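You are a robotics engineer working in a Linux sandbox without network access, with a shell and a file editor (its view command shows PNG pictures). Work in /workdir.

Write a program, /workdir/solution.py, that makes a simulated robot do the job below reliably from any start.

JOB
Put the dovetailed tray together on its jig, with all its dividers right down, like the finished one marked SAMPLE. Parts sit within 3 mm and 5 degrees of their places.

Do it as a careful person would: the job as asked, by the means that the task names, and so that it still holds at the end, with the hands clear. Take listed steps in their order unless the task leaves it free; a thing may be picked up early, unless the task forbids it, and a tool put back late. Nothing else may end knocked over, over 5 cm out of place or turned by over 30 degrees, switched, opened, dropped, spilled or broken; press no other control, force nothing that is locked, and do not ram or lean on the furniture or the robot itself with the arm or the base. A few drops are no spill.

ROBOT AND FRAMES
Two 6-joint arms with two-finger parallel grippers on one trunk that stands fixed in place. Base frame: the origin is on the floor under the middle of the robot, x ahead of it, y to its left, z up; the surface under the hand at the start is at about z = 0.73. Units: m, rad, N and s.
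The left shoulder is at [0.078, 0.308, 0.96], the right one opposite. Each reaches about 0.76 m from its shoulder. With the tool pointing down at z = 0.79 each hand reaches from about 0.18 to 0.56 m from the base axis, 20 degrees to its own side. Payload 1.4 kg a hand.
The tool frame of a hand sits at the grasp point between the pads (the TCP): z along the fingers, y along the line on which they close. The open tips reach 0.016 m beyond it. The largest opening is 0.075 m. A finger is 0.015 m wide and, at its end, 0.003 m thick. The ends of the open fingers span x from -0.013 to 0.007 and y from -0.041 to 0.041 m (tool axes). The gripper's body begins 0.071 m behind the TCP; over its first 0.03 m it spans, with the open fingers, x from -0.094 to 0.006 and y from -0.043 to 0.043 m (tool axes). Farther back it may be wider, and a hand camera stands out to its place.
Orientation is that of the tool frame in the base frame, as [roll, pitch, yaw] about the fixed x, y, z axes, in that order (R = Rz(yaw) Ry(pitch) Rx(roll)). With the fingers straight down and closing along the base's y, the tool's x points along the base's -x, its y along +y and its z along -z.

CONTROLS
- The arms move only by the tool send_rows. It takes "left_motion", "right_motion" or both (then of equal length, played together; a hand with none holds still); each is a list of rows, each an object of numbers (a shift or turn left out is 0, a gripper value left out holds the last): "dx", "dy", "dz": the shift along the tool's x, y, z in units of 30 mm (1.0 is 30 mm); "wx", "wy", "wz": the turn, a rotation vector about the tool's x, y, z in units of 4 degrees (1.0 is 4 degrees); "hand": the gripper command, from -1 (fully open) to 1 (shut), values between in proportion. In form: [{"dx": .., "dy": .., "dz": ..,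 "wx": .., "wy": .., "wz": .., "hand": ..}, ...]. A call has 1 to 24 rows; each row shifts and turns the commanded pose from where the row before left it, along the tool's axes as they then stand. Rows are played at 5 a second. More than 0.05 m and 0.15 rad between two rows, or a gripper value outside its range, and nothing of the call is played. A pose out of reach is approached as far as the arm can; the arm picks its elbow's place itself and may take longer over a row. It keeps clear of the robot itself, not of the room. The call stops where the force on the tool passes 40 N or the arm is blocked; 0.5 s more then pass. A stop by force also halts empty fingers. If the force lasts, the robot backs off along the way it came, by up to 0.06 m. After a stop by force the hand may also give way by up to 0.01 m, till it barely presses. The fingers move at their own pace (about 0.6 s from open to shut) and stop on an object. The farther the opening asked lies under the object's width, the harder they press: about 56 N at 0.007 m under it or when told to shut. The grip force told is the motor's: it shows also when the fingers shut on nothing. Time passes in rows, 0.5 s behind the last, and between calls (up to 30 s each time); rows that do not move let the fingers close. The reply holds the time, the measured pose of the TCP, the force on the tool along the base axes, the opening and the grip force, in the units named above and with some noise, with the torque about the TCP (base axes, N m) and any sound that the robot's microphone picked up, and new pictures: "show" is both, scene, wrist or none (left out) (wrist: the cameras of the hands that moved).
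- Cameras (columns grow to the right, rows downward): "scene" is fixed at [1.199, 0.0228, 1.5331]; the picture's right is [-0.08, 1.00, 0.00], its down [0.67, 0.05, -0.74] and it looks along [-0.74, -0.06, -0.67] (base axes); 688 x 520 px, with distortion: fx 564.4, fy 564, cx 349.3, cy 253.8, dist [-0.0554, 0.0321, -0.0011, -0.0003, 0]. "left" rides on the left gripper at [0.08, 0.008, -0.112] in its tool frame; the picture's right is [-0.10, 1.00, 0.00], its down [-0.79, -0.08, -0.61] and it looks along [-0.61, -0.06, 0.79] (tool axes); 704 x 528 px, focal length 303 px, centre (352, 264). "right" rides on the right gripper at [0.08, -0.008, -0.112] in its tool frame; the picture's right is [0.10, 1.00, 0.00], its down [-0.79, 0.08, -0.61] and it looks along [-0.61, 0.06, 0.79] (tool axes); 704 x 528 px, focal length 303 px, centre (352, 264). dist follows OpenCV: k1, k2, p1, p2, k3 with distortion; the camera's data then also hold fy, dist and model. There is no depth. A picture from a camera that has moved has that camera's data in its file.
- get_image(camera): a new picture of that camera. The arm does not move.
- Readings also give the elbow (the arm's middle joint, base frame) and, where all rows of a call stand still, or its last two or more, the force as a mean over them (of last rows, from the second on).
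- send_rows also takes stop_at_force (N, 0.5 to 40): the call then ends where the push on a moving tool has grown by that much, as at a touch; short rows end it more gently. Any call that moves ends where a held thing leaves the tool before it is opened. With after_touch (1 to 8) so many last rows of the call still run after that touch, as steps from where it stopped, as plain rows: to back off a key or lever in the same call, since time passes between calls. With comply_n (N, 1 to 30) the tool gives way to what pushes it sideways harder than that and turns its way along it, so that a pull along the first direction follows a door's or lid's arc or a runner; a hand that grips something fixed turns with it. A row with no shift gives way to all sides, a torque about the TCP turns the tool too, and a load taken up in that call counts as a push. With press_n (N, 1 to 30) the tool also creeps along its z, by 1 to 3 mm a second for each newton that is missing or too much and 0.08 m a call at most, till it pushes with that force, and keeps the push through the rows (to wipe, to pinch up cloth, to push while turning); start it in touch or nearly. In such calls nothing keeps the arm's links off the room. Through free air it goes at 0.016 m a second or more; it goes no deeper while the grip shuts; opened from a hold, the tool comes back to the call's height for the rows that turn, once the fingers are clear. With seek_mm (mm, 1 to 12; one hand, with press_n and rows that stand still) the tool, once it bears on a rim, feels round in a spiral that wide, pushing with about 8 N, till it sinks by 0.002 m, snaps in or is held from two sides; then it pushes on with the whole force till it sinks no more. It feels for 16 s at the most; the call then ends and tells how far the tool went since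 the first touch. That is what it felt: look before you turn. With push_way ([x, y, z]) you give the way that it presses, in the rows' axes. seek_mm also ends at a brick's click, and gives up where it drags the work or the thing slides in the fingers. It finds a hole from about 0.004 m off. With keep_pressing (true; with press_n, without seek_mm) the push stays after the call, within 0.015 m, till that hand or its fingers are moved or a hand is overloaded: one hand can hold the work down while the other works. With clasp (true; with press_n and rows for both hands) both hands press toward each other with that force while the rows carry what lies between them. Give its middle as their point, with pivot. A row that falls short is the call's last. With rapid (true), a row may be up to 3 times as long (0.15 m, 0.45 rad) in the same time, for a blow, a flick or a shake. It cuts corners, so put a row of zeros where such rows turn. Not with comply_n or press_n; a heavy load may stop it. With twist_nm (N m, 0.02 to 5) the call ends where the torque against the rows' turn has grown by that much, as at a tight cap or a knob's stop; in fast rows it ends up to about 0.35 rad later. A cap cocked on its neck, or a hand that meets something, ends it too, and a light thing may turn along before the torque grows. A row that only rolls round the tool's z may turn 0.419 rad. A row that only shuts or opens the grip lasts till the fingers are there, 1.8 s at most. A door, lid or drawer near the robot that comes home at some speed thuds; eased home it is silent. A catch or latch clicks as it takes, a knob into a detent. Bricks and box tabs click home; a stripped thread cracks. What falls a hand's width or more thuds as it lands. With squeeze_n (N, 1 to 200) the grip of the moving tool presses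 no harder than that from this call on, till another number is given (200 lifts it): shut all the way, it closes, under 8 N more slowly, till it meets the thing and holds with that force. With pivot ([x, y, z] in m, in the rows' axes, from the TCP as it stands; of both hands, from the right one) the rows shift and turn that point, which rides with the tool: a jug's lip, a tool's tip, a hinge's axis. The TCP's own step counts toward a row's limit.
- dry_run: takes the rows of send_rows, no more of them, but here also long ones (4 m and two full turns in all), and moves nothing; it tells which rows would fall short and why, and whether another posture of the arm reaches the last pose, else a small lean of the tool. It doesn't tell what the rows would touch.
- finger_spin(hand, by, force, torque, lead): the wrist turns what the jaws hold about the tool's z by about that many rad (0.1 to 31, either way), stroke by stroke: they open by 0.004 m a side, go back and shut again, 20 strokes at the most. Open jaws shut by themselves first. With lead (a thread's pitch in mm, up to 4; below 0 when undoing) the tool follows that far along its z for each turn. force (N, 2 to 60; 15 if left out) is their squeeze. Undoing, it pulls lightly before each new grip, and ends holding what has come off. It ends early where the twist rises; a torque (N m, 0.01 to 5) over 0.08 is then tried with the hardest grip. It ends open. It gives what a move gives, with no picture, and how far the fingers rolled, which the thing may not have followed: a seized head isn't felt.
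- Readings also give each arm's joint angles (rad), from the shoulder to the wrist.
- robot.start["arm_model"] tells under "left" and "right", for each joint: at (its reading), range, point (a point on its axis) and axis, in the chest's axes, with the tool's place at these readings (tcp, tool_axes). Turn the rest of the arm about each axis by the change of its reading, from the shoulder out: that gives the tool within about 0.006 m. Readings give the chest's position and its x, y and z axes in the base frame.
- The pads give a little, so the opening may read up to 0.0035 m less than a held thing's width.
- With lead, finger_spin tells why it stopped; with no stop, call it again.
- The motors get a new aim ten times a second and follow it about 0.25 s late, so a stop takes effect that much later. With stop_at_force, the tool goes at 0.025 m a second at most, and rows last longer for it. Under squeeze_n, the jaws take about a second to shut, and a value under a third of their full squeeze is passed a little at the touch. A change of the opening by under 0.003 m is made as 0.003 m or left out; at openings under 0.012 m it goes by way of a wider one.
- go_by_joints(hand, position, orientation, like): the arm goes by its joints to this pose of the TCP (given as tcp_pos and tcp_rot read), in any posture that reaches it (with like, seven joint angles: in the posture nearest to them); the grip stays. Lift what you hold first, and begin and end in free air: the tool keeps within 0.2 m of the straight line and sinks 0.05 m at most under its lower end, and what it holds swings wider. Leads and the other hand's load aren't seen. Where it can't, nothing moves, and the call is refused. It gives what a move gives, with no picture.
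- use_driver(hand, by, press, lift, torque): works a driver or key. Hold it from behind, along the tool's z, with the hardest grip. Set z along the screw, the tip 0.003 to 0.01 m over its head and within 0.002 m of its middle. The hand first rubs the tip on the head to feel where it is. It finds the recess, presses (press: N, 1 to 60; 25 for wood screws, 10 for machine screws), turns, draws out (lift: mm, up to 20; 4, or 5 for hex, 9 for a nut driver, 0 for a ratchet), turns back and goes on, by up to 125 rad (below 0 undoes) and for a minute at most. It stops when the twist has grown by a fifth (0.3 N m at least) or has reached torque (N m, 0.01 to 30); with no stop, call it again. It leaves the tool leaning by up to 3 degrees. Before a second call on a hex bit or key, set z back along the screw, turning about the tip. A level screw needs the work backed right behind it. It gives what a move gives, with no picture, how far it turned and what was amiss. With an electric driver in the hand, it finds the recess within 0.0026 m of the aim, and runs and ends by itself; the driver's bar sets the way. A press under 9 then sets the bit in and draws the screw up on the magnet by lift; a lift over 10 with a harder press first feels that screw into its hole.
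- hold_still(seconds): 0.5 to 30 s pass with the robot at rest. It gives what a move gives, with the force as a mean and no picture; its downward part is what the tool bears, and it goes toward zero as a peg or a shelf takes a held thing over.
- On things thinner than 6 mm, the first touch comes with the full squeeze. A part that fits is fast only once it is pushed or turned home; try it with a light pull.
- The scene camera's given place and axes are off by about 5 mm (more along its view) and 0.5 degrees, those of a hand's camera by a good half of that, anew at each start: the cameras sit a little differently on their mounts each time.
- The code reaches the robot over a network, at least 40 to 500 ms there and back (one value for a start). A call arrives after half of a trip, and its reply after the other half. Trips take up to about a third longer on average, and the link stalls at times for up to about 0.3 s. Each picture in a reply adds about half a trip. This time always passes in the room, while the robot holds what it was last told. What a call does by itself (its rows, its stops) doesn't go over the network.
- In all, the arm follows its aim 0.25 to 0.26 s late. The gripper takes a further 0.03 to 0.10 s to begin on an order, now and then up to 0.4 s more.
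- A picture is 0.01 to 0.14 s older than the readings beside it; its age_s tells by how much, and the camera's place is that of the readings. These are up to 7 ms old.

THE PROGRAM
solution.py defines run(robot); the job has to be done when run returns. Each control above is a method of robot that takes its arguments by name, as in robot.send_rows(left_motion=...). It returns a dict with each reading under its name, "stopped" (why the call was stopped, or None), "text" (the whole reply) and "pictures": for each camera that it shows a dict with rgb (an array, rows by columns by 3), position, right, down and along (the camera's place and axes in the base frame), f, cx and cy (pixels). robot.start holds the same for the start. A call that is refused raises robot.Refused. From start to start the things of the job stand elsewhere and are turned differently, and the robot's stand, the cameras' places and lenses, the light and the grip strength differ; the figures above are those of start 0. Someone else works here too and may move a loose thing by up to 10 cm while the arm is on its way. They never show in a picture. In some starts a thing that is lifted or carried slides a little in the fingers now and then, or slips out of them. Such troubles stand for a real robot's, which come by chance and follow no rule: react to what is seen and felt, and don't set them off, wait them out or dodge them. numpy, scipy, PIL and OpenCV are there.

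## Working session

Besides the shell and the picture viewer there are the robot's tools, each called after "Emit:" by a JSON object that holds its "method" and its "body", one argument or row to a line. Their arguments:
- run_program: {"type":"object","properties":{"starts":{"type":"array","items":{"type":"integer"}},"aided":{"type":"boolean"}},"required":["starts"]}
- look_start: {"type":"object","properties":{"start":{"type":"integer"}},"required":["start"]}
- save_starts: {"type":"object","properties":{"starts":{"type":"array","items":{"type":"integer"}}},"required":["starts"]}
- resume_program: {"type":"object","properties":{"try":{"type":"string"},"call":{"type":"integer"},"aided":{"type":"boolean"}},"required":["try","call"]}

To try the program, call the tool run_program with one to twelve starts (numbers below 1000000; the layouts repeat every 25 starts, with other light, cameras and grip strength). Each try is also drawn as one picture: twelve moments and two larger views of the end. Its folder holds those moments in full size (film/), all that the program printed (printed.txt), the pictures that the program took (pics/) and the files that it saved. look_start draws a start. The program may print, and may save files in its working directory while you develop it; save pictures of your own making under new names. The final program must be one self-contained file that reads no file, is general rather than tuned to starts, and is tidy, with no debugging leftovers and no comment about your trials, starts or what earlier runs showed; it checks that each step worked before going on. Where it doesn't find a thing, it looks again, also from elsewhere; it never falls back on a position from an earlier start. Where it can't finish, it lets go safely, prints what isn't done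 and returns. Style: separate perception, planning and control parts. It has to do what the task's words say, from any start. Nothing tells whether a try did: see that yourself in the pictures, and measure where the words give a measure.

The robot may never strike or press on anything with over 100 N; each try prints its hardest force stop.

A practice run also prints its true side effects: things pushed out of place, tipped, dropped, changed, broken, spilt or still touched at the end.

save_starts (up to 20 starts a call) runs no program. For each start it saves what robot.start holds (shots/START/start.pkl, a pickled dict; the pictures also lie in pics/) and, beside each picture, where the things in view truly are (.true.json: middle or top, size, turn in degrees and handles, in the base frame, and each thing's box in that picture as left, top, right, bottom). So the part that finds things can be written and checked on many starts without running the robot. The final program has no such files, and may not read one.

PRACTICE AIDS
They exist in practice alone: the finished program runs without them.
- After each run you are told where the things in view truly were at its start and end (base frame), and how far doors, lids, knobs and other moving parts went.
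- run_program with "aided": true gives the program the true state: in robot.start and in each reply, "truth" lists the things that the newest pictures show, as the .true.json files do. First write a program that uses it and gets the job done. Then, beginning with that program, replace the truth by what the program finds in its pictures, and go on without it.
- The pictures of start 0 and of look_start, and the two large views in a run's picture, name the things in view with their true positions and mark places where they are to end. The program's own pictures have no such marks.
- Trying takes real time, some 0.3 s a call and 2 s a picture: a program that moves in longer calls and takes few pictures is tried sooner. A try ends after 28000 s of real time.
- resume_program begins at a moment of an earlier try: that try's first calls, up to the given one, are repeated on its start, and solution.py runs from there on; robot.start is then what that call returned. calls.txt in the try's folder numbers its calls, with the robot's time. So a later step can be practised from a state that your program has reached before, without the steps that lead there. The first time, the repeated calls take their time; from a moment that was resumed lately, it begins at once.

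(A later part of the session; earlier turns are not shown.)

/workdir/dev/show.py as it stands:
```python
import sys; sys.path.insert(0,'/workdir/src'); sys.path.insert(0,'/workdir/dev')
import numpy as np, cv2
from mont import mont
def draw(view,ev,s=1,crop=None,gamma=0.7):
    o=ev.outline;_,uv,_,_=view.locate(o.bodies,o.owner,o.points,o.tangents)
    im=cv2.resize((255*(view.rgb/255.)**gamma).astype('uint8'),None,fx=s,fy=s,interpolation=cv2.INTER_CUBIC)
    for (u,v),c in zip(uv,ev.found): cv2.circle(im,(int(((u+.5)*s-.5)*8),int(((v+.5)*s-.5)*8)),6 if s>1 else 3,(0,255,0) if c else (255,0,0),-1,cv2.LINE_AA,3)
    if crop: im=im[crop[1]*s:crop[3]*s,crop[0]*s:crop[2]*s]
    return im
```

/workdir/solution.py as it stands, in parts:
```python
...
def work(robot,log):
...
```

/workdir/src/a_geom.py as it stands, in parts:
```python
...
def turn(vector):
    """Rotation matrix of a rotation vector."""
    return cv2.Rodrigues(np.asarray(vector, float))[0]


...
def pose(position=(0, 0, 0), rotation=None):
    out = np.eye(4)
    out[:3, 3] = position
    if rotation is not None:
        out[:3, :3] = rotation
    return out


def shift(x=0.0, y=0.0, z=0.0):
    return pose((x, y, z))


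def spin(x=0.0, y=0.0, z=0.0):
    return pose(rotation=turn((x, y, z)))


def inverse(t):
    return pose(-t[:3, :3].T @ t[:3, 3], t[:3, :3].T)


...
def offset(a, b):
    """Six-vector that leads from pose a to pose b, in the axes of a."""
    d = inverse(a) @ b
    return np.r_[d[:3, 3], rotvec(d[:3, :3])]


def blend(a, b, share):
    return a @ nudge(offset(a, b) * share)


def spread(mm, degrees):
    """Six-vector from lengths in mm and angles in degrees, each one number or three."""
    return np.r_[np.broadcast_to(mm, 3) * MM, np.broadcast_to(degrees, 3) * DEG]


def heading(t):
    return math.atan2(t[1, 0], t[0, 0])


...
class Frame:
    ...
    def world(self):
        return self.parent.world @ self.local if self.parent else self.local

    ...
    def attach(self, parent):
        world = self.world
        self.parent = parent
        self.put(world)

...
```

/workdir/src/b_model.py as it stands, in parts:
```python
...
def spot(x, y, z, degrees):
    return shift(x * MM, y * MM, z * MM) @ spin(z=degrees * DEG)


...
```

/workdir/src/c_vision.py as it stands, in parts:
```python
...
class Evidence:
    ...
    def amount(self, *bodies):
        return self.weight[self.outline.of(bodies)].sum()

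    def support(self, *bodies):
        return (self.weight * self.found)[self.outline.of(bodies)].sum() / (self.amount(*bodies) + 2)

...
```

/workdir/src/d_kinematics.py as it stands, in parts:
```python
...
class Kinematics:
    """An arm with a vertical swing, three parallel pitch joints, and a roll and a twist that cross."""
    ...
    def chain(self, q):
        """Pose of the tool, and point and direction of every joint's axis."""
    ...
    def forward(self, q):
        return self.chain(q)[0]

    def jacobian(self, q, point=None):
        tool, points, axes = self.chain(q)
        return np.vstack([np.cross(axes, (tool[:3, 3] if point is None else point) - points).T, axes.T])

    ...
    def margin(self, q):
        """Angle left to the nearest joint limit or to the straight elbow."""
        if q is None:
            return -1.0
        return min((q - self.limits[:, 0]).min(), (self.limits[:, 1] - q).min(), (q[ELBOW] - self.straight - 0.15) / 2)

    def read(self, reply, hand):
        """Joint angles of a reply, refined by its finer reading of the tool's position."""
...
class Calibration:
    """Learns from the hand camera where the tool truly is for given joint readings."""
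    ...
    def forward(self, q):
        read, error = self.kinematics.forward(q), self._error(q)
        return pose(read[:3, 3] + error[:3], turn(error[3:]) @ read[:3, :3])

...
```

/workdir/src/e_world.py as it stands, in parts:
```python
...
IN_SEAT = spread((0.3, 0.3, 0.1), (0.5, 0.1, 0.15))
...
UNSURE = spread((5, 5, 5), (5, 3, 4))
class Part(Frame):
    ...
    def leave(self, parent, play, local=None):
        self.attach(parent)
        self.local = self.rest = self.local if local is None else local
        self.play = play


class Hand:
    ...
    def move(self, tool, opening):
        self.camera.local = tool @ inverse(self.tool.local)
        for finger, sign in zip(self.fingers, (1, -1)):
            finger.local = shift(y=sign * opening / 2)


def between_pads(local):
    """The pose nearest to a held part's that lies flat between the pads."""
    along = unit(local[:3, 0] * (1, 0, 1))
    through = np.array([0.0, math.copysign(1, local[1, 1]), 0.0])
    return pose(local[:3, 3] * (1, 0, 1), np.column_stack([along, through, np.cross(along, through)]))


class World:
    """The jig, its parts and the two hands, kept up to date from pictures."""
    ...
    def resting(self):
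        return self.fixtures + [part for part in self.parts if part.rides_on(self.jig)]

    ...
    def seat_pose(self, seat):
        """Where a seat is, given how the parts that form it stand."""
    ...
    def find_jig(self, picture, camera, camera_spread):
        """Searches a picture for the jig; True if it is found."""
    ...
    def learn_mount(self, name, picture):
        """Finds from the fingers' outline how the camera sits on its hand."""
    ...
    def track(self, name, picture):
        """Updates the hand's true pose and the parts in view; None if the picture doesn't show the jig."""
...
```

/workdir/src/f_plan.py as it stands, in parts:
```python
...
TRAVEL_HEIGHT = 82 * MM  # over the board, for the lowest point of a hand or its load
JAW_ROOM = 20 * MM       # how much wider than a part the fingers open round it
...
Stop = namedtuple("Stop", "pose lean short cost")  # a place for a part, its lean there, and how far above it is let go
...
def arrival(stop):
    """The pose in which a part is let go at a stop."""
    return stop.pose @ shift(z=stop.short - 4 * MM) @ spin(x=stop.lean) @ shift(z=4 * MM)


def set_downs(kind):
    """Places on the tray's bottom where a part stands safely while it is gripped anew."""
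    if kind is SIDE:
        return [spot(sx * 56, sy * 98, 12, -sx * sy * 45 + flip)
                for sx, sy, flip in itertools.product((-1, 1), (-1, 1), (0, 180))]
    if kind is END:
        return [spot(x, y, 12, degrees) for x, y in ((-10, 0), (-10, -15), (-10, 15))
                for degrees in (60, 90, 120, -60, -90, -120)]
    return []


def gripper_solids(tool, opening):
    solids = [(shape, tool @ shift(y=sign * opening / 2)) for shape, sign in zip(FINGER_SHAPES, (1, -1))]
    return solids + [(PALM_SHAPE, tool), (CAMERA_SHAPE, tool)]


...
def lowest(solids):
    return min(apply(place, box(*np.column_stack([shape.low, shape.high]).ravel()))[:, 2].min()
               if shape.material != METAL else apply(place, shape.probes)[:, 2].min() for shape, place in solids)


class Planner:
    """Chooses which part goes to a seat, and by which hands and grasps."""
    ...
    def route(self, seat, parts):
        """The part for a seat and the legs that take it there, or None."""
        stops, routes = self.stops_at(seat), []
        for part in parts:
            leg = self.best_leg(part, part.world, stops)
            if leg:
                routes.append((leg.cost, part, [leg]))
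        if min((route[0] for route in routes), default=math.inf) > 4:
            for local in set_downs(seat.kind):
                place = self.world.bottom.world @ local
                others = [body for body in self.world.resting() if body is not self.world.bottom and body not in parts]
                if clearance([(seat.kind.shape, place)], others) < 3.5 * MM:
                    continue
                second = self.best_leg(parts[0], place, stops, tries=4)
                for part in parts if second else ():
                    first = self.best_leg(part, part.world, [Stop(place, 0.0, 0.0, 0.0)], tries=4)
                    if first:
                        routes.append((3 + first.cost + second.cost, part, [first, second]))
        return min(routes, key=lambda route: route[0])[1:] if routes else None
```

```bash
cd /workdir && python - <<'E'
p='/workdir/src/f_plan.py';s=open(p).read()
a=s.index('def set_downs');b=s.index('def gripper_solids')
s=s[:a]+'''def set_downs(kind):
    """Places where a part stands safely while it is gripped anew, each with a cost."""
    places = []
    if kind is SIDE:  # across a near corner of the bottom, with the tenons hanging free
        for sign, degrees, flip in itertools.product((-1, 1), (35, 45, 55, 65), (0, 180)):
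            c, s = math.cos(degrees * DEG), math.sin(degrees * DEG)
            places.append((spot(55 * c - 4 * s - 89, sign * (131 - 55 * s + 4 * c), 12, sign * degrees + flip), 0.0))
    if kind is END:  # on the bottom, or on the table before the jig
        for degrees in (60, 90, 120, -60, -90, -120):
            places += [(spot(-10, 0, 12, degrees), 0.0), (spot(-165, 0, -20, degrees), 0.5)]
    return places


'''+s[b:]
s=s.replace("for local in set_downs(seat.kind):","for local, cost in set_downs(seat.kind):").replace("[Stop(place, 0.0, 0.0, 0.0)]","[Stop(place, 0.0, 0.0, cost)]")
open(p,'w').write(s)
E
cat > src/g_arm.py <<'E'
from f_plan import *


# ============================================================================
# Control: moving a soft arm whose joints stick
# ============================================================================

# How far a joint's aim has to lead it to keep it moving (rad), and how far it tends to miss when told to stop.
FRICTION = np.array([5.0, 28.0, 18.0, 12.0, 10.0, 9.0]) * 1e-3
SCATTER = np.array([1.8, 4.5, 6.0, 2.2, 2.0, 2.0]) * 1e-3
OPEN = 0.075


class Interrupted(Exception):
    """A move ended before its last row."""


class Arm:
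    """Drives one arm joint by joint, making up for friction with what it learns on the way."""

    def __init__(self, robot, name):
        self.robot, self.name = robot, name
        self.kinematics = Kinematics(robot.start, name)
        self.calibration = Calibration(self.kinematics)
        self.lead = np.array([-FRICTION, FRICTION])
        self._take(robot.start)
        self.aim = self.q

    def _take(self, reply):
        self.reply = reply
        self.q = self.kinematics.read(reply, self.name)
        self.opening = reply[self.name + "_grip_width"]

    @property
    def tool(self):
        return self.calibration.forward(self.q)

    @property
    def slack(self):
        """The lead at which the joints rest, pulled neither way."""
        return self.lead.mean(0)

    def jump(self, q):
        """Goes through free air by an absolute command, so that the rows start from a known aim again."""
        target = self.kinematics.forward(q)
        self._take(self.robot.go_by_joints(hand=self.name, position=target[:3, 3].tolist(),
                                           orientation=Rotation.from_matrix(target[:3, :3]).as_euler("xyz").tolist()))
        self.aim = q

    def play(self, aims, opening=None, show=False):
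        """Sends joint aims as rows."""
        rows, last = [], self.kinematics.forward(self.aim)
        for aim in aims:
            step = offset(last, self.kinematics.forward(aim))
            count = int(max(np.linalg.norm(step[:3]) / 0.045, np.linalg.norm(step[3:]) / 0.135)) + 1
            for q in np.linspace(self.aim, aim, count + 1)[1:]:
                target = self.kinematics.forward(q)
                step, last = offset(last, target) / spread(30, 4), target
                rows.append(dict(zip(("dx", "dy", "dz", "wx", "wy", "wz"), step.tolist())))
                if opening is not None:
                    rows[-1]["hand"] = float(np.clip(1 - 2 * opening / OPEN, -1, 1))
            self.aim = aim
        for first in range(0, len(rows), 24):
            pictures = "wrist" if show and first + 24 >= len(rows) else "none"
            self._take(self.robot.send_rows(**{self.name + "_motion": rows[first:first + 24]}, show=pictures))
            dev.log("play", self.name, self.aim.copy(), self.q.copy(), {k: v for k, v in self.reply.items() if k != "pictures"})  #DEV
            if self.reply["stopped"]:
                dev.say("STOPPED", first, len(rows), self.reply["text"])  #DEV
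                self.jump(self.q + self.slack)
                raise Interrupted(self.reply["stopped"])

    def picture(self):
        reply = self.robot.get_image(camera=self.name)
        if self.name + "_joint angles" in reply:
            self._take(reply)
        return reply["pictures"][self.name]

    def grip(self, opening):
        self.play([self.aim] * 4, opening)

    def _learn(self, way, share=1.0):
        """Takes the lag that is left as the lead that each driven joint needs."""
        for joint in np.flatnonzero(way):
            side = int(way[joint] > 0)
            lag = self.aim[joint] - self.q[joint]
            lag = np.clip(lag, *sorted((-0.6 * way[joint] * FRICTION[joint], 2.6 * way[joint] * FRICTION[joint])))
            self.lead[side, joint] += share * (lag - self.lead[side, joint])

    def _leads(self, way):
        return np.where(way > 0, self.lead[1], np.where(way < 0, self.lead[0], self.slack))

    def follow(self, path, opening=None, free=True):
        """Moves along a list of joint angles, one row each. A move that may touch something teaches nothing."""
        start, aims = self.q, []
        way, anchor = np.zeros(6), self.q.copy()
        for i, q in enumerate(path):
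            ahead = path[min(i + 1, len(path) - 1)]
            moving = np.abs(ahead - anchor) > 0.6 * SCATTER
            way = np.where(moving, np.sign(ahead - anchor), way)
            anchor = np.where(moving, q, anchor)
            aims.append(q + self._leads(way))
        self.play(aims + aims[-1:], opening)
        if free:
            self._learn(way * (np.abs(self.q - start) > 2 * SCATTER), 0.6)
        dev.say(f"  follow {self.name} n={len(path)} miss {dev.mr(self.q - path[-1])} F {self.reply[self.name + '_wrist_force']}")  #DEV

    def step(self, change):
        """Moves some joints by small angles and lets the others rest."""
        way, before = np.sign(change), self.q
        self.play([self.q + change + self._leads(way)] * 2)
        self._learn(way)
        stuck = (way != 0) & (np.abs(self.q - before) < 0.0006)
        for joint in np.flatnonzero(stuck):
            self.lead[int(way[joint] > 0), joint] += way[joint] * max(0.0, 0.7 * SCATTER[joint] - abs(change[joint]))
        dev.say(f"    step {dev.vec(change, [1000] * 6)} got {dev.vec(self.q - before, [1000] * 6)} lead {dev.mr(self.lead[0])} {dev.mr(self.lead[1])}")  #DEV

    def relax(self):
        self.play([self.q + self.slack])

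    def line_to(self, goal, pace=8 * MM):
        """Joint angles along the straight line to given ones."""
        a, b = self.kinematics.forward(self.q), self.kinematics.forward(goal)
        gap = offset(a, b)
        count = int(max(np.linalg.norm(gap[:3]), 0.2 * np.linalg.norm(gap[3:])) / pace) + 1
        path = [self.kinematics.inverse(blend(a, b, (i + 1) / count)) for i in range(count - 1)]
        return [q for q in path if q is not None] + [goal]

    def arc_to(self, goal, solids, height):
        """Joint angles that ease to given ones, raised at the shoulder where the tool's solids would pass too low."""
        span = np.abs(goal - self.q) * (16, 16, 12, 12, 12, 11)
        count = int(span.max()) + 2
        path = []
        for share in (1 - np.cos(np.linspace(0, math.pi, count + 1)[1:-1])) / 4 + np.linspace(0, 1, count + 1)[1:-1] / 2:
            q = self.q + share * (goal - self.q)
            tool = self.calibration.forward(q)
            lacking = height - lowest([(shape, tool @ place) for shape, place in solids])
            q[SHOULDER] += max(0.0, lacking) / self.kinematics.jacobian(q)[2, SHOULDER]
            path.append(q)
        return path + [goal]


def cheapest_step(effect, error):
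    """Joint changes that best undo an error. Both are given in tolerances; each joint that moves adds its scatter."""
    noise = ((effect * SCATTER) ** 2).sum(0)
    best = (math.inf, np.zeros(6))
    for size in range(1, 7):
        for joints in map(list, itertools.combinations(range(6), size)):
            part = effect[:, joints]
            change = np.linalg.solve(part.T @ part + np.eye(size) / 0.05 ** 2, -part.T @ error)
            cost = ((error + part @ change) ** 2).sum() + 0.35 * noise[joints].sum() + (change ** 2).sum() / 0.05 ** 2
            if cost < best[0]:
                best = (cost, np.zeros(6))
                best[1][joints] = change
    return best[1]
E
cat > src/h_skills.py <<'E'
from g_arm import *


# ============================================================================
# Control: the steps of the job
# ============================================================================

HOVER = 6 * MM


class Failed(Exception):
    """A step didn't work."""


class Assembler:
    def __init__(self, robot):
        self.robot = robot
        self.world = World(robot.start)
        self.arms = {name: Arm(robot, name) for name in HANDS}
        self.planner = Planner(self.world, {name: arm.calibration for name, arm in self.arms.items()})
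        self.parked = dict.fromkeys(HANDS, False)

    # ---- seeing -------------------------------------------------------------

    def update_hands(self):
        for name, arm in self.arms.items():
            self.world.hands[name].move(arm.tool, arm.opening)

    def look(self, arm):
        """Takes a picture with an arm's camera and learns from it where the hand and the parts are."""
        picture, hand = arm.picture(), self.world.hands[arm.name]
        self.update_hands()
        before = arm.tool  #DEV
        evidence = self.world.track(arm.name, picture)
        if evidence:
            arm.calibration.add(arm.q, hand.tool.world)
            held = f" held {evidence.support(hand.held):.2f}/{evidence.amount(hand.held):.0f} {dev.vec(offset(self.picked, hand.held.local))} off {dev.vec(offset(between_pads(hand.held.local), hand.held.local))}" if hand.held else ""  #DEV
            dev.say(f"  pic {dev.N} t={arm.reply['clock']:.0f} {evidence.support(*self.world.resting()):.2f}/{evidence.amount(*self.world.resting()):.0f} surprise {dev.vec(offset(before, hand.tool.world))}{held}")  #DEV
            dev.log("look", arm.name, arm.q.copy(), hand.tool.world, dev.N)  #DEV
        return evidence

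    # ---- free moves ---------------------------------------------------------

    def load(self, arm):
        """The solids of a hand and of what it holds, in the tool's frame."""
        held = self.world.hands[arm.name].held
        return gripper_solids(np.eye(4), arm.opening) + ([(held.shape, held.local)] if held else [])

    def raised(self, arm, tool):
        """The pose straight above one at which the hand and its load clear everything on the jig."""
        low = lowest([(shape, tool @ place) for shape, place in self.load(arm)])
        return shift(z=max(0.0, self.world.jig.world[2, 3] + TRAVEL_HEIGHT - low)) @ tool

    def joints_for(self, arm, tool):
        near = arm.kinematics.inverse(tool)
        q = arm.calibration.inverse(tool, arm.q if near is None else near)
        if arm.kinematics.margin(q) < 0:
            raise Failed("a pose is out of reach")
        return q

    def slide(self, arm, tool, pace=8 * MM, free=True):
        arm.follow(arm.line_to(self.joints_for(arm, tool), pace), free=free)

    def travel(self, arm, tool, opening=None):
        for other in self.arms.values():
            if other is not arm:
                self.park(other)
        self.parked[arm.name] = False
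        self._swing(arm, self.joints_for(arm, tool), opening)

    def _swing(self, arm, goal, opening=None):
        height = self.world.jig.world[2, 3] + TRAVEL_HEIGHT
        arm.follow(arm.arc_to(goal, self.load(arm), height), opening)

    def home(self, arm):
        return arm.kinematics.inverse(shift(0.3, 0.42 if arm.name == "left" else -0.42, 0.9) @ spin(y=math.pi))

    def park(self, arm):
        if not self.parked[arm.name]:
            self._swing(arm, self.home(arm))
            self.parked[arm.name] = True

    # ---- fine moves ---------------------------------------------------------

    def steer(self, arm, error_of, rounds=8):
        """Steps the joints until an error, a function of the tool's pose given in tolerances, is within one."""
        for _ in range(rounds):
            tool = arm.tool
            error = error_of(tool)
            dev.say(f"    err {dev.vec(error, [1] * 9)}")  #DEV
            if np.abs(error).max() < 0.8:
                return
            columns = arm.kinematics.jacobian(arm.q).T * 1e-3
            effect = np.array([error_of(pose(tool[:3, 3] + c[:3], turn(c[3:]) @ tool[:3, :3])) - error for c in columns]).T / 1e-3
            arm.step(cheapest_step(effect, error))

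    def align(self, arm, error_of, looks=6):
        """Steers and looks by turns; True once a picture shows the error within its tolerances."""
        for _ in range(looks):
            if self.look(arm) and np.abs(error_of(arm.tool)).max() < 1:
                dev.say(f"    aligned {dev.vec(error_of(arm.tool), [1] * 9)}")  #DEV
                return True
            self.steer(arm, error_of)
        return False

    # ---- steps --------------------------------------------------------------

    def prepare(self):
        for arm in self.arms.values():
            arm.jump(self.home(arm))
            self.parked[arm.name] = True
        if not self.world.find_jig(self.robot.get_image(camera="scene")["pictures"]["scene"], self.world.scene_camera, spread(5, 0.5)):
            raise Failed("the jig isn't to be seen")
        dev.say("jig", self.world.jig.local[:3, 3], heading(self.world.jig.local))  #DEV
        for arm in self.arms.values():
            hand = self.world.hands[arm.name]
            self._swing(arm, arm.kinematics.inverse(shift(0.27, 0.3 if arm.name == "left" else -0.3, 0.84) @ spin(y=math.pi + 10 * DEG)), 0.04)
            picture = arm.picture()
            self.update_hands()
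            self.world.learn_mount(arm.name, picture)
            dev.say("mount", arm.name, dev.vec(offset(hand.nominal, hand.tool.local)))  #DEV
            side = 1 if arm.name == "left" else -1
            for y, yaw, tilt in ((0.2, -20, 20), (0.1, 30, 10)):
                place = self.world.jig.world @ shift(-0.08, side * y, 0.13)
                self.travel(arm, pose(place[:3, 3]) @ spin(z=side * yaw * DEG) @ spin(y=math.pi - tilt * DEG))
                self.look(arm)
            self.park(arm)

    def pick(self, arm, part, grasp):
        hand = self.world.hands[arm.name]
        opening = part.kind.thickness + JAW_ROOM
        self.travel(arm, self.raised(arm, part.world @ grasp.tool), opening)
        self.look(arm)
        self.slide(arm, shift(z=32 * MM) @ part.world @ grasp.tool)

        def error_at(lift, tolerance):
            def error_of(tool):
                upright = pose(part.world[:3, 3]) @ spin(z=heading(part.world)) if part.world[2, 2] > 0.99 else part.world
                goal = shift(z=lift) @ upright @ grasp.tool
                return offset(goal @ inverse(spin(y=0)) , tool) / tolerance
            return error_of

        self.align(arm, error_at(32 * MM, spread((4, 3, 5), (2, 3, 2))), 3)
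        self.slide(arm, part.world @ grasp.tool)
        self.align(arm, error_at(0.0, spread((2, 1.5, 2), (1.5, 2, 1.2))), 4)
        part.attach(hand.tool)
        arm.play([arm.q + arm.slack] * 5, 0.0)
        dev.say(f"  gripped {arm.opening * 1000:.1f} {arm.reply[arm.name + '_finger_force']}")  #DEV
        part.local = between_pads(part.local)
        self.picked = part.local  #DEV
        hand.held = part
        self.look(arm)
        self.slide(arm, self.raised(arm, arm.tool), free=False)
        self.look(arm)

    def place(self, arm, part, stop, sink, precise):
        hand = self.world.hands[arm.name]

        def goal(lift):
            return shift(z=lift) @ arrival(stop()._replace(short=0.0))

        self.travel(arm, self.raised(arm, goal(sink) @ inverse(part.local)))
        self.look(arm)
        self.slide(arm, goal(sink + HOVER + 3 * MM) @ inverse(part.local))
        reach = part.kind.length / 2

        def error_of(tool):
            mouth, held = goal(sink), tool @ part.local
            _, points, axes = arm.kinematics.chain(arm.q)
            height = held[2, 3] - mouth[2, 3]
            swing = -height / np.cross(axes[SHOULDER], held[:3, 3] - points[SHOULDER])[2]
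            landed = pose(points[SHOULDER]) @ spin(*axes[SHOULDER] * swing) @ pose(-points[SHOULDER]) @ held
            miss = offset(mouth, landed)
            return np.r_[miss[0] / 0.8, (miss[1] - miss[5] * reach) / 0.6, (miss[1] + miss[5] * reach) / 0.6,
                         miss[4] * reach / 1.5, (height - HOVER) / 3.5, miss[3] / DEG / 1500] / MM / precise

        for attempt in range(4):
            self.align(arm, error_of)
            lever = arm.kinematics.jacobian(arm.q, (arm.tool @ part.local)[:3, 3])[2, SHOULDER]
            drop = (arm.tool @ part.local)[2, 3] - goal(sink)[2, 3] + 8 * MM
            path = [arm.q - np.eye(6)[SHOULDER] * drop / lever * share for share in np.linspace(0, 1, 6)[1:]]
            arm.follow(path, free=False)
            self.look(arm)
            miss = offset(goal(sink), part.world)
            dev.say(f"  landed {dev.vec(miss)}")  #DEV
            if sink == 0 or miss[2] + abs(miss[4]) * reach < -2.5 * MM:
                break
            self.slide(arm, goal(sink + HOVER) @ inverse(part.local), free=False)
        else:
            raise Failed("it doesn't go in")
        for attempt in range(4):
            miss = offset(goal(stop().short), part.world)
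            if miss[2] < 1.0 * MM:
                break
            self.slide(arm, goal(stop().short - (2 + 6 * attempt) * MM) @ inverse(part.local), 5 * MM, free=False)
            self.look(arm)
            dev.say(f"  sunk {dev.vec(offset(goal(0), part.world))}")  #DEV
        arm.play([arm.q + arm.slack] * 2)
        arm.grip(part.kind.thickness + JAW_ROOM * 0.7)
        hand.held = None
        part.leave(self.world.bottom, UNSURE)
        self.look(arm)
        dev.say(f"  released {dev.vec(offset(stop().pose, part.world))}")  #DEV
        self.slide(arm, self.raised(arm, arm.tool))
        self.look(arm)
        dev.say(f"  left {dev.vec(offset(stop().pose, part.world))}")  #DEV

    def fill(self, seat):
        route = self.planner.route(seat, [part for part in self.world.parts if part.kind is seat.kind and not part.seat])
        if not route:
            raise Failed("no route")
        part, legs = route
        for leg in legs:
            arm = self.arms[leg.hand]
            dev.say(f"== {seat.name} {leg.hand} cost {leg.cost:.1f} grasp {dev.vec(offset(np.eye(4), leg.grasp.tool))} lean {leg.stop.lean / DEG:.0f} short {leg.stop.short}")  #DEV
            self.pick(arm, part, leg.grasp)
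            if leg is legs[-1]:
                flip = spin(z=0 if (inverse(leg.stop.pose) @ self.world.seat_pose(seat))[0, 0] > 0 else math.pi)
                self.place(arm, part, lambda: leg.stop._replace(pose=self.world.seat_pose(seat) @ flip), seat.kind.sink, 1)
                if np.abs(offset(seat.spot @ flip, part.local) / spread(1.5, 2)).max() > 1:
                    raise Failed("not seated")
                part.leave(self.world.bottom, IN_SEAT, seat.spot)
                part.seat = seat
            else:
                self.place(arm, part, lambda: leg.stop, 0.0, 2.5)


def run(robot):
    dev.start(robot)  #DEV
    job = Assembler(robot)
    try:
        job.prepare()
        for seat in SEATS:
            job.fill(seat)
            print(seat.name, "done")
        for arm in job.arms.values():
            job.park(arm)
    finally:
        dev.end()  #DEV
E
cat > build.py <<'E'
import glob,re,sys
final='final' in sys.argv
out=[]
for f in sorted(glob.glob('/workdir/src/*.py')):
    t=open(f).read()
    t=re.sub(r'^from [a-z]_\w+ import \*\n\n\n','\n\n',t)
    if final: t=''.join(l for l in t.splitlines(True) if not l.rstrip().endswith('#DEV'))
    out.append(t)
open('/workdir/solution.py','w').write(''.join(out))
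compile(''.join(out),'solution.py','exec');print(len(''.join(out).splitlines()),'lines')
E
python build.py && python dev/t2.py 2 9 | grep -E "side|end"
```

```text
1404 lines
far side           y=290 left A u=0 tilt=21 d=13 yaw=34 lean=0 sh=0 c=0.1 | right A u=-76 tilt=35 d=13 yaw=89 lean=-12 sh=0 c=6.8 2.0s
near side          y=340 left A u=0 tilt=21 d=13 yaw=-91 lean=0 sh=0 c=0.1 0.3s
right end          y=-316 right B u=-0 tilt=7 d=13 yaw=119 lean=0 sh=0 c=0.6 | right A u=-36 tilt=14 d=13 yaw=-1 lean=0 sh=0 c=0.3 2.6s
left end           y=-361 right B u=-0 tilt=14 d=13 yaw=-121 lean=0 sh=0 c=0.5 | left B u=-0 tilt=14 d=13 yaw=179 lean=0 sh=0 c=0.1 2.0s
far side           y=290 left A u=0 tilt=14 d=13 yaw=45 lean=0 sh=0 c=0.0 | left A u=0 tilt=-14 d=13 yaw=90 lean=-12 sh=0 c=5.9 2.0s
near side          y=340 left A u=0 tilt=21 d=13 yaw=-90 lean=0 sh=0 c=0.1 0.3s
right end          y=-316 right B u=-0 tilt=14 d=13 yaw=-60 lean=0 sh=0 c=0.5 | left A u=-36 tilt=28 d=13 yaw=-0 lean=0 sh=0 c=0.6 3.1s
left end           y=-361 right B u=-0 tilt=14 d=13 yaw=-120 lean=0 sh=0 c=0.5 | left B u=-0 tilt=14 d=13 yaw=180 lean=0 sh=0 c=0.0 1.8s
```

Emit:
{"method": "run_program", "body": {
  "starts": [3]
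}}

```text
start 3: the program crashed; ended at 198 s after 147 calls; force stops 0; side effects: dovetail side1 is still touched; picture: runs/007_start3/film.png
truly, at the start (base frame, m): tray side middle [0.51, 0.345, 0.78], turned 0.0 degrees; tray side middle [0.51, 0.295, 0.78], turned 0.0 degrees; tray end middle [0.48, -0.311, 0.784], turned -90.0 degrees; tray end middle [0.48, -0.356, 0.784], turned -90.0 degrees; long divider middle [0.51, 0.249, 0.78], turned 0.0 degrees; long divider middle [0.51, 0.205, 0.78], turned 0.0 degrees; short divider middle [0.48, -0.163, 0.78], turned 0.0 degrees; short divider middle [0.48, -0.199, 0.78], turned 0.0 degrees; short divider middle [0.48, -0.235, 0.78], turned 0.0 degrees; short divider middle [0.48, -0.271, 0.78], turned 0.0 degrees
truly, at the end (base frame, m): tray side middle [0.51, 0.345, 0.78], turned 0.0 degrees; tray side middle [0.55, 0.004, 0.795], turned 90.0 degrees; tray end middle [0.48, -0.311, 0.784], turned -90.0 degrees; tray end middle [0.48, -0.356, 0.784], turned -90.0 degrees; long divider middle [0.51, 0.249, 0.78], turned 0.0 degrees; long divider middle [0.51, 0.205, 0.78], turned 0.0 degrees; short divider middle [0.48, -0.163, 0.78], turned 0.0 degrees; short divider middle [0.48, -0.199, 0.78], turned 0.0 degrees; short divider middle [0.48, -0.235, 0.78], turned 0.0 degrees; short divider middle [0.48, -0.271, 0.78], turned 0.0 degrees; dovetail jig board middle [0.51, 0.005, 0.752], turned -90.0 degrees; tray bottom middle [0.48, 0.005, 0.756], turned -90.0 degrees; finished sample middle [0.801, 0.071, 0.76], turned -86.0 degrees
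Traceback (most recent call last):
  File "solution.py", line 1399, in run
    job.fill(seat)
    ~~~~~~~~^^^^^^
  File "solution.py", line 1384, in fill
    self.place(arm, part, lambda: leg.stop._replace(pose=self.world.seat_pose(seat) @ flip), seat.kind.sink, 1)
    ~~~~~~~~~~^^^^^^^^^^^^^^^^^^^^^^^^^^^^^^^^^^^^^^^^^^^^^^^^^^^^^^^^^^^^^^^^^^^^^^^^^^^^^^^^^^^^^^^^^^^^^^^^^
  File "solution.py", line 1355, in place
    raise Failed("it doesn't go in")
<run_path>.Failed: it doesn't go in
```

```bash
cd /workdir && cut -c1-200 runs/007_start3/dev.txt | head -150
```

```text
jig [0.48177731 0.00386017 0.75015796] 0.0030716350463624036
  follow left n=8 miss [2 9 6 6 -4 -7] F [-0.1, 0.4, 3.6]
  pic 1 left mount 0.95
mount left [2.5 2.0 7.8 -0.2 0.0 0.0]
  follow left n=6 miss [-2 -9 -8 7 2 -1] F [-0.3, -0.1, -3.2]
  pic 2 t=9 0.91/1391 surprise [-1.0 0.6 4.4 -1.9 -0.4 -0.1]
  follow left n=13 miss [1 -3 8 0 1 -3] F [-8.4, 5.3, -0.9]
  pic 3 t=14 0.86/875 surprise [0.3 0.9 0.3 0.1 -0.3 -0.1]
  follow left n=17 miss [8 -6 -1 8 5 14] F [6.4, 1.2, 0.9]
  follow right n=8 miss [-5 20 8 -1 -0 -5] F [0.1, -1.2, 2.6]
  pic 4 right mount 0.95
mount right [-2.9 -0.9 7.4 -0.2 -0.0 0.0]
  follow right n=6 miss [6 -7 -10 11 1 2] F [0.2, -0.6, -3.2]
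  pic 5 t=25 0.79/1478 surprise [2.2 -6.1 8.1 1.9 2.7 -0.4]
  follow right n=13 miss [-4 -5 5 -3 -6 -4] F [-7.1, -5.1, -0.5]
  pic 6 t=30 0.84/964 surprise [-0.9 -0.7 -3.0 0.1 -0.5 -0.0]
  follow right n=17 miss [2 -6 7 3 3 4] F [4.6, -1.4, -0.2]
== far side left cost 0.0 grasp [-2.9 0.0 34.3 0.0 166.0 0.0] lean 0 short 0.0
  follow left n=10 miss [2 -8 10 -7 -0 2] F [-10.3, 0.1, 0.3]
  pic 7 t=41 0.93/1135 surprise [0.0 -0.9 -0.2 0.2 0.0 -0.1]
  follow left n=3 miss [-11 4 9 -4 1 -15] F [0.5, -1.1, 3.0]
  pic 8 t=43 0.93/1209 surprise [-0.3 -3.1 -0.3 0.2 -0.1 0.3]
    aligned [0.8 0.8 0.6 0.1 0.1 0.3]
  follow left n=4 miss [0 1 3 -0 4 1] F [0.1, 0.8, 3.1]
  pic 9 t=46 0.90/1166 surprise [-0.0 2.6 0.0 0.0 0.0 -0.3]
    err [0.9 2.0 0.5 -0.2 0.1 -0.3]
    step [6.5 -3.0 0.0 -4.0 0.0 0.0] got [1.9 -1.7 -1.6 -1.8 -3.0 0.4] lead [-3 -20 -24 -15 -12 -8] [8 26 8 7 7 13]
    err [0.2 1.0 0.1 -0.0 -0.1 -0.2]
    step [3.5 0.0 0.0 0.0 0.0 0.0] got [6.4 0.2 0.3 -0.1 0.1 -0.5] lead [-3 -20 -24 -15 -12 -8] [5 26 8 7 7 13]
    err [0.3 -0.8 0.1 0.0 -0.1 0.1]
    step [-2.8 0.0 0.0 -1.5 0.0 0.0] got [-4.7 -0.0 -0.3 -0.0 -0.1 0.3] lead [-1 -20 -24 -17 -12 -8] [5 26 8 7 7 13]
    err [0.2 0.6 0.1 -0.0 -0.1 -0.1]
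  pic 10 t=50 0.90/1186 surprise [0.7 -1.6 0.5 -0.1 0.2 0.3]
    aligned [0.5 -0.4 0.4 -0.1 0.0 0.1]
  gripped 13.4 58.1
  pic 11 t=52 0.90/1074 surprise [-0.1 1.1 0.3 -0.0 -0.0 -0.2] held 0.86/113 [-0.1 -0.0 0.0 0.1 -0.1 0.1] off [0.0 -0.0 0.0 0.1 0.0 0.1]
  follow left n=11 miss [1 20 -8 -2 0 2] F [-0.8, -0.1, -4.9]
  pic 12 t=56 0.93/930 surprise [1.1 0.3 1.0 -0.0 0.1 0.1] held 0.86/115 [-1.1 0.0 0.6 0.1 0.4 0.0] off [0.0 0.0 0.0 0.1 0.0 0.0]
  follow left n=13 miss [0 5 11 -10 -5 -7] F [8.9, -4.1, -1.3]
  pic 13 t=60 0.85/726 surprise [-0.2 0.0 1.3 -0.0 0.0 -0.0] held 0.84/74 [-1.3 -0.0 0.8 0.0 0.5 0.0] off [0.0 -0.0 0.0 0.0 0.0 0.0]
  follow left n=8 miss [-0 22 -24 6 -6 7] F [0.1, 1.1, 2.3]
  pic 14 t=63 0.84/698 surprise [-1.0 -0.2 -1.1 0.1 -0.1 0.1] held 0.83/82 [0.0 0.0 -0.1 -0.0 -0.1 0.1] off [0.0 0.0 0.0 -0.0 -0.0 0.1]
    err [0.8 -1.7 -0.5 0.1 0.0 0.1]
    step [0.0 0.0 0.0 6.4 -2.7 -7.0] got [-0.3 -0.7 2.1 7.4 -3.1 -2.8] lead [-1 -24 -24 -21 -11 -12] [5 13 15 12 10 12]
    err [-0.1 0.0 0.8 0.3 0.0 0.2]
  pic 15 t=64 0.84/691 surprise [0.8 1.1 0.4 -0.2 0.1 0.1] held 0.84/85 [0.1 -0.0 -0.1 -0.0 -0.1 0.1] off [0.0 -0.0 0.0 -0.0 -0.0 0.1]
    err [-0.4 0.7 1.4 0.4 -0.1 0.3]
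    step [0.0 0.0 0.0 -7.0 0.0 -4.2] got [0.3 -0.3 -0.1 -8.9 -0.3 -6.6] lead [-1 -24 -24 -19 -11 -10] [5 13 15 12 10 12]
    err [0.1 -0.1 -0.5 0.2 -0.0 0.2]
  pic 16 t=66 0.85/695 surprise [-0.1 -0.3 0.2 0.0 -0.0 -0.1] held 0.84/83 [0.0 0.0 -0.1 -0.0 -0.1 0.1] off [0.0 0.0 0.0 -0.0 -0.0 0.1]
    aligned [0.2 -0.5 -0.5 0.2 -0.1 0.2]
  follow left n=5 miss [-1 -18 -0 -1 -0 2] F [-7.1, 3.6, 3.5]
  pic 17 t=68 0.85/696 surprise [-0.3 -0.5 -0.8 0.2 -0.1 0.1] held 0.84/86 [0.1 -0.0 -0.1 -0.0 -0.2 0.1] off [0.0 -0.0 0.0 -0.0 -0.0 0.1]
  landed [0.9 -1.5 0.3 0.5 0.3 -0.0]
  pic 18 t=72 0.86/797 surprise [0.4 -0.0 0.6 -0.1 0.1 0.0]
  released [1.2 -2.1 -0.4 -1.0 -0.4 0.1]
  follow left n=7 miss [0 11 -17 2 0 -1] F [1.8, -0.4, -4.6]
  pic 19 t=75 0.86/869 surprise [0.2 0.3 0.6 -0.1 0.0 -0.1]
  left [1.0 -0.9 -0.7 0.4 -0.3 0.0]
== far side right cost 1.2 grasp [-38.5 0.0 33.3 0.0 145.0 0.0] lean -3 short 0.0
  follow left n=18 miss [8 -4 1 -5 0 8] F [6.2, 1.3, 0.9]
  follow right n=22 miss [6 -10 11 -2 -0 4] F [-5.6, -8.4, 1.0]
  pic 20 t=86 0.85/741 surprise [-1.2 -0.1 -0.9 -0.3 0.2 -0.2]
  follow right n=3 miss [-2 -1 8 -9 -2 1] F [-1.2, -0.1, 2.7]
  pic 21 t=88 0.85/729 surprise [-0.4 2.8 -0.1 -0.3 -0.1 -0.2]
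    aligned [0.1 0.9 0.1 -0.3 -0.1 0.0]
  follow right n=4 miss [1 3 -3 2 -3 -5] F [0.0, 1.4, 3.8]
  pic 22 t=90 0.76/721 surprise [-0.6 0.4 0.4 0.1 0.1 0.0]
    aligned [-0.0 0.5 0.4 0.0 -0.0 -0.3]
  gripped 13.4 57.8
  pic 23 t=92 0.75/582 surprise [0.8 -1.4 0.7 0.2 0.1 0.0] held 0.74/135 [-0.0 0.0 -0.0 -0.3 0.0 -0.2] off [0.0 0.0 0.0 -0.3 0.0 -0.2]
  follow right n=10 miss [-2 14 1 8 -0 -0] F [-1.3, -0.4, -5.8]
  pic 24 t=96 0.85/573 surprise [1.1 0.6 -0.1 -0.1 0.1 -0.2] held 0.78/137 [-0.0 -0.0 -0.0 -0.2 0.0 -0.2] off [0.0 -0.0 0.0 -0.2 0.0 -0.2]
  follow right n=16 miss [-2 23 -32 23 14 5] F [-14.4, -4.3, -2.9]
  pic 25 t=100 0.93/401 surprise [-4.0 4.3 0.4 -0.3 0.3 -0.1] held 0.92/150 [-0.1 -0.0 -0.1 -0.2 0.2 -0.2] off [0.0 -0.0 0.0 -0.2 0.0 -0.2]
  follow right n=8 miss [2 11 -9 14 9 -3] F [2.2, 2.0, 0.4]
  pic 26 t=103 0.94/328 surprise [-0.6 -1.3 0.7 -0.2 0.0 0.0] held 0.72/146 [-0.1 0.1 -0.1 -0.1 0.2 -0.1] off [0.0 0.1 0.0 -0.1 0.0 -0.1]
    err [-1.4 4.2 5.9 1.4 -0.5 0.8]
    step [0.0 0.0 0.0 -14.7 0.0 4.9] got [0.6 -1.0 1.0 -2.6 0.3 3.2] lead [-6 -20 -3 -31 -24 -11] [4 3 12 1 16 13]
    err [-0.9 4.4 5.2 1.3 -0.4 0.8]
    step [0.0 0.0 0.0 -13.4 0.0 2.1] got [-0.2 0.2 -1.4 -7.5 0.1 1.8] lead [-6 -20 -3 -31 -24 -11] [4 3 12 1 16 14]
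    err [-0.0 1.4 1.6 1.1 -0.2 0.6]
    step [0.0 0.0 0.0 -4.2 0.0 0.0] got [0.4 -0.1 0.1 0.1 -0.0 0.2] lead [-6 -20 -3 -31 -24 -11] [4 3 12 1 16 14]
    err [0.2 1.7 1.9 1.1 -0.2 0.6]
    step [0.0 0.0 0.0 -4.7 0.0 0.0] got [-0.1 0.1 -0.1 -0.1 0.0 -0.0] lead [-6 -20 -3 -31 -24 -11] [4 3 12 1 16 14]
    err [0.2 1.6 1.8 1.1 -0.2 0.6]
    step [0.0 0.0 0.0 -4.5 0.0 0.0] got [0.3 -0.1 -0.0 -0.0 -0.6 -0.2] lead [-6 -20 -3 -31 -24 -11] [4 3 12 1 16 14]
    err [0.4 1.7 2.1 1.1 -0.2 0.6]
    step [0.0 0.0 0.0 -3.7 2.6 0.0] got [1.4 0.9 -3.2 -8.6 17.4 0.1] lead [-6 -20 -3 -26 -24 -11] [4 3 12 1 1 14]
    err [-0.9 -4.8 -5.7 1.9 -0.3 -0.1]
    step [-5.9 0.0 0.0 6.7 -26.6 0.0] got [-7.4 -1.0 1.1 11.4 -26.9 -0.3] lead [-4 -20 -3 -26 -24 -11] [4 3 12 -4 1 14]
    err [-1.4 1.8 0.9 0.5 0.2 0.8]
    step [0.0 0.0 0.0 -5.6 -3.5 -1.8] got [1.1 0.2 0.4 -1.7 -2.2 -1.7] lead [-4 -20 -3 -30 -25 -11] [4 3 12 -4 1 14]
  pic 27 t=113 0.92/310 surprise [0.8 -0.3 -0.0 0.0 0.0 0.1] held 0.72/145 [-0.1 -0.0 -0.2 -0.1 0.2 -0.1] off [0.0 -0.0 0.0 -0.1 0.0 -0.1]
    err [-1.3 1.2 0.3 0.3 0.1 0.8]
    step [0.0 0.0 0.0 -4.3 -3.9 -1.7] got [-0.6 -0.4 -0.1 -4.6 -5.7 -2.8] lead [-4 -20 -3 -30 -23 -10] [4 3 12 -4 1 14]
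    err [0.0 -0.3 -0.0 -0.2 0.4 0.7]
  pic 28 t=114 0.93/295 surprise [-0.2 0.1 0.4 -0.0 -0.0 -0.1] held 0.73/143 [-0.1 0.0 -0.1 -0.1 0.1 -0.1] off [0.0 0.0 0.0 -0.1 0.0 -0.1]
    aligned [0.6 -0.6 0.8 -0.2 0.4 0.7]
  follow right n=5 miss [0 -10 3 -3 1 -3] F [-8.6, -2.8, 1.1]
  pic 29 t=117 0.93/326 surprise [-0.7 -0.5 -0.9 0.1 -0.1 0.0] held 0.65/145 [-0.2 -0.0 -0.1 -0.1 0.2 -0.1] off [0.0 -0.0 0.0 -0.1 0.0 -0.1]
  landed [0.4 0.4 -2.1 1.0 -0.1 0.3]
  follow right n=2 miss [2 33 -17 -4 -7 -0] F [14.3, 4.6, -3.0]
  pic 30 t=119 0.95/339 surprise [3.2 -0.3 0.4 -0.0 0.1 0.3] held 0.60/145 [0.1 0.0 -0.1 -0.1 0.1 -0.1] off [0.0 0.0 0.0 -0.1 0.0 -0.1]
    err [1.6 -3.6 -3.4 -0.6 -3.9 0.1]
    step [0.0 -25.9 0.0 9.6 2.1 0.0] got [0.1 -0.8 1.4 0.2 -0.1 -1.1] lead [-4 -45 -3 -30 -23 -10] [4 3 12 5 4 14]
    err [1.6 -3.3 -2.6 -0.6 -3.9 0.1]
    step [0.0 -25.9 0.0 8.4 2.8 0.0] got [-0.6 -12.6 -14.0 32.7 1.7 0.3] lead [-4 -58 -3 -30 -23 -10] [4 3 12 -7 5 14]
    err [-1.4 4.1 4.4 0.3 -1.3 0.9]
    step [0.0 -6.7 0.0 -12.2 0.0 0.0] got [-0.1 -15.9 -3.5 -0.3 -1.3 1.2] lead [-4 -49 -3 -31 -23 -10] [4 3 12 -7 5 14]
    err [-0.7 3.4 3.5 0.1 1.5 0.9]
    step [0.0 10.5 0.0 -8.9 0.0 0.0] got [0.1 3.1 1.9 -18.7 -0.6 -0.3] lead [-4 -49 -3 -21 -23 -10] [4 10 12 -7 5 14]
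    err [1.4 -2.9 -2.7 -0.4 1.2 0.4]
    step [0.0 5.7 0.0 9.3 2.0 0.0] got [-1.1 13.5 -1.8 17.4 0.8 -1.8] lead [-4 -49 -3 -21 -23 -10] [4 3 12 -7 6 14]
    err [-1.3 2.1 2.5 0.1 -1.1 0.8]
    step [0.0 -5.9 0.0 -7.0 0.0 0.0] got [0.2 -9.8 -5.1 1.5 -0.8 1.6] lead [-4 -45 -3 -30 -23 -10] [4 3 12 -7 6 14]
    err [-0.6 1.7 1.7 0.0 0.9 0.8]
    step [0.0 6.0 0.0 -4.5 0.0 0.0] got [-0.2 3.0 22.8 -26.0 0.1 -0.1] lead [-4 -45 -3 -8 -23 -10] [4 6 12 -7 6 14]
    err [-0.2 -0.9 -1.1 -0.4 -1.2 0.4]
    step [0.0 -7.3 0.0 0.0 -2.6 0.0] got [-0.2 -13.9 3.1 1.8 -0.0 -0.7] lead [-4 -39 -3 -8 -26 -10] [4 6 12 -7 6 14]
  pic 31 t=129 0.91/296 surprise [-0.3 0.4 0.6 -0.1 0.0 -0.0] held 0.76/143 [-0.2 -0.0 -0.0 -0.0 0.1 -0.1] off [0.0 -0.0 0.0 -0.0 0.0 -0.1]
    err [-0.6 0.4 1.1 -0.2 0.6 0.5]
    step [0.0 4.0 0.0 -2.4 0.0 2.2] got [-0.7 2.9 3.8 -1.2 0.4 7.1] lead [-4 -39 -3 -10 -26 -10] [4 7 12 -7 6 9]
    err [-1.4 2.3 0.4 -0.2 -0.2 0.7]
    step [0.0 0.0 0.0 -5.2 -3.3 -4.9] got [0.6 -1.6 2.0 -0.3 -2.2 -0.9] lead [-4 -39 -3 -14 -26 -14] [4 7 12 -7 6 9]
    err [-0.7 3.2 2.1 -0.3 -0.1 0.7]
    step [0.0 0.0 0.0 -6.7 0.0 -3.9] got [-1.0 -0.1 -0.1 -0.2 0.5 -7.4] lead [-4 -39 -3 -21 -26 -10] [4 7 12 -7 6 9]
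    err [-1.4 1.1 2.0 -0.3 -0.0 0.5]
    step [0.0 0.0 0.0 -6.3 -2.3 3.3] got [-0.2 0.2 -1.7 -6.8 -1.2 3.2] lead [-4 -39 -3 -20 -26 -10] [4 7 12 -7 6 9]
    err [-0.3 -1.1 -1.3 -0.6 0.2 0.4]
    step [0.0 0.0 0.0 3.1 0.0 0.0] got [-1.0 -0.1 1.6 3.4 0.0 -0.2] lead [-4 -39 -3 -20 -26 -10] [4 7 12 -7 6 9]
    err [-1.4 0.3 -0.2 -0.4 0.1 0.5]
    step [0.0 0.0 0.0 -2.8 -4.2 0.0] got [2.1 -0.2 -0.2 0.1 -0.7 1.5] lead [-4 -39 -3 -23 -26 -10] [4 7 12 -7 6 9]
    err [0.0 1.4 1.3 -0.5 0.1 0.6]
    step [0.0 0.0 0.0 -2.6 2.0 0.0] got [-0.7 -0.4 1.5 0.0 1.8 -1.8] lead [-4 -39 -3 -26 -26 -10] [4 7 12 -7 6 9]
    err [-0.9 1.0 1.1 -0.4 -0.0 0.5]
    step [0.0 0.0 0.0 -3.1 0.0 0.0] got [-0.9 0.5 5.9 -12.7 -0.3 0.5] lead [-4 -39 -3 -16 -26 -10] [4 7 12 -7 6 9]
  pic 32 t=138 0.92/292 surprise [-1.6 -0.1 -0.2 0.0 -0.1 -0.1] held 0.73/148 [-0.2 -0.0 -0.1 -0.1 0.2 -0.1] off [0.0 -0.0 0.0 -0.1 0.0 -0.1]
    err [0.7 -1.9 -1.6 -0.6 -0.0 0.2]
    step [0.0 0.0 0.0 4.9 0.0 0.0] got [-0.4 1.3 -2.0 0.5 -0.0 -0.1] lead [-4 -39 -3 -16 -26 -10] [4 7 12 -3 6 9]
    err [0.6 -2.5 -2.3 -0.6 -0.1 0.2]
    step [0.0 0.0 0.0 6.6 0.0 0.0] got [0.9 -0.5 1.2 12.2 -0.1 0.1] lead [-4 -39 -3 -16 -26 -10] [4 7 12 -7 6 9]
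    err [-0.4 2.7 3.2 -0.3 -0.3 0.6]
    step [0.0 0.0 0.0 -6.9 2.3 0.0] got [-0.3 0.3 0.1 0.2 2.0 -0.4] lead [-4 -39 -3 -23 -26 -10] [4 7 12 -7 6 9]
    err [-1.0 2.3 2.6 -0.2 -0.4 0.5]
    step [0.0 0.0 0.0 -7.0 0.0 0.0] got [-0.1 -0.6 1.6 -1.8 -0.0 0.1] lead [-4 -39 -3 -28 -26 -10] [4 7 12 -7 6 9]
    err [-1.0 2.2 2.4 -0.2 -0.5 0.5]
    step [0.0 0.0 0.0 -6.5 0.0 0.0] got [0.4 -1.0 2.0 -0.7 0.1 0.0] lead [-4 -39 -3 -31 -26 -10] [4 7 12 -7 6 9]
    err [-0.9 2.7 3.1 -0.2 -0.5 0.5]
    step [0.0 0.0 0.0 -8.1 0.0 0.0] got [0.7 0.9 -13.3 -0.1 -0.2 0.2] lead [-4 -39 -3 -31 -26 -10] [4 7 12 -7 6 9]
```

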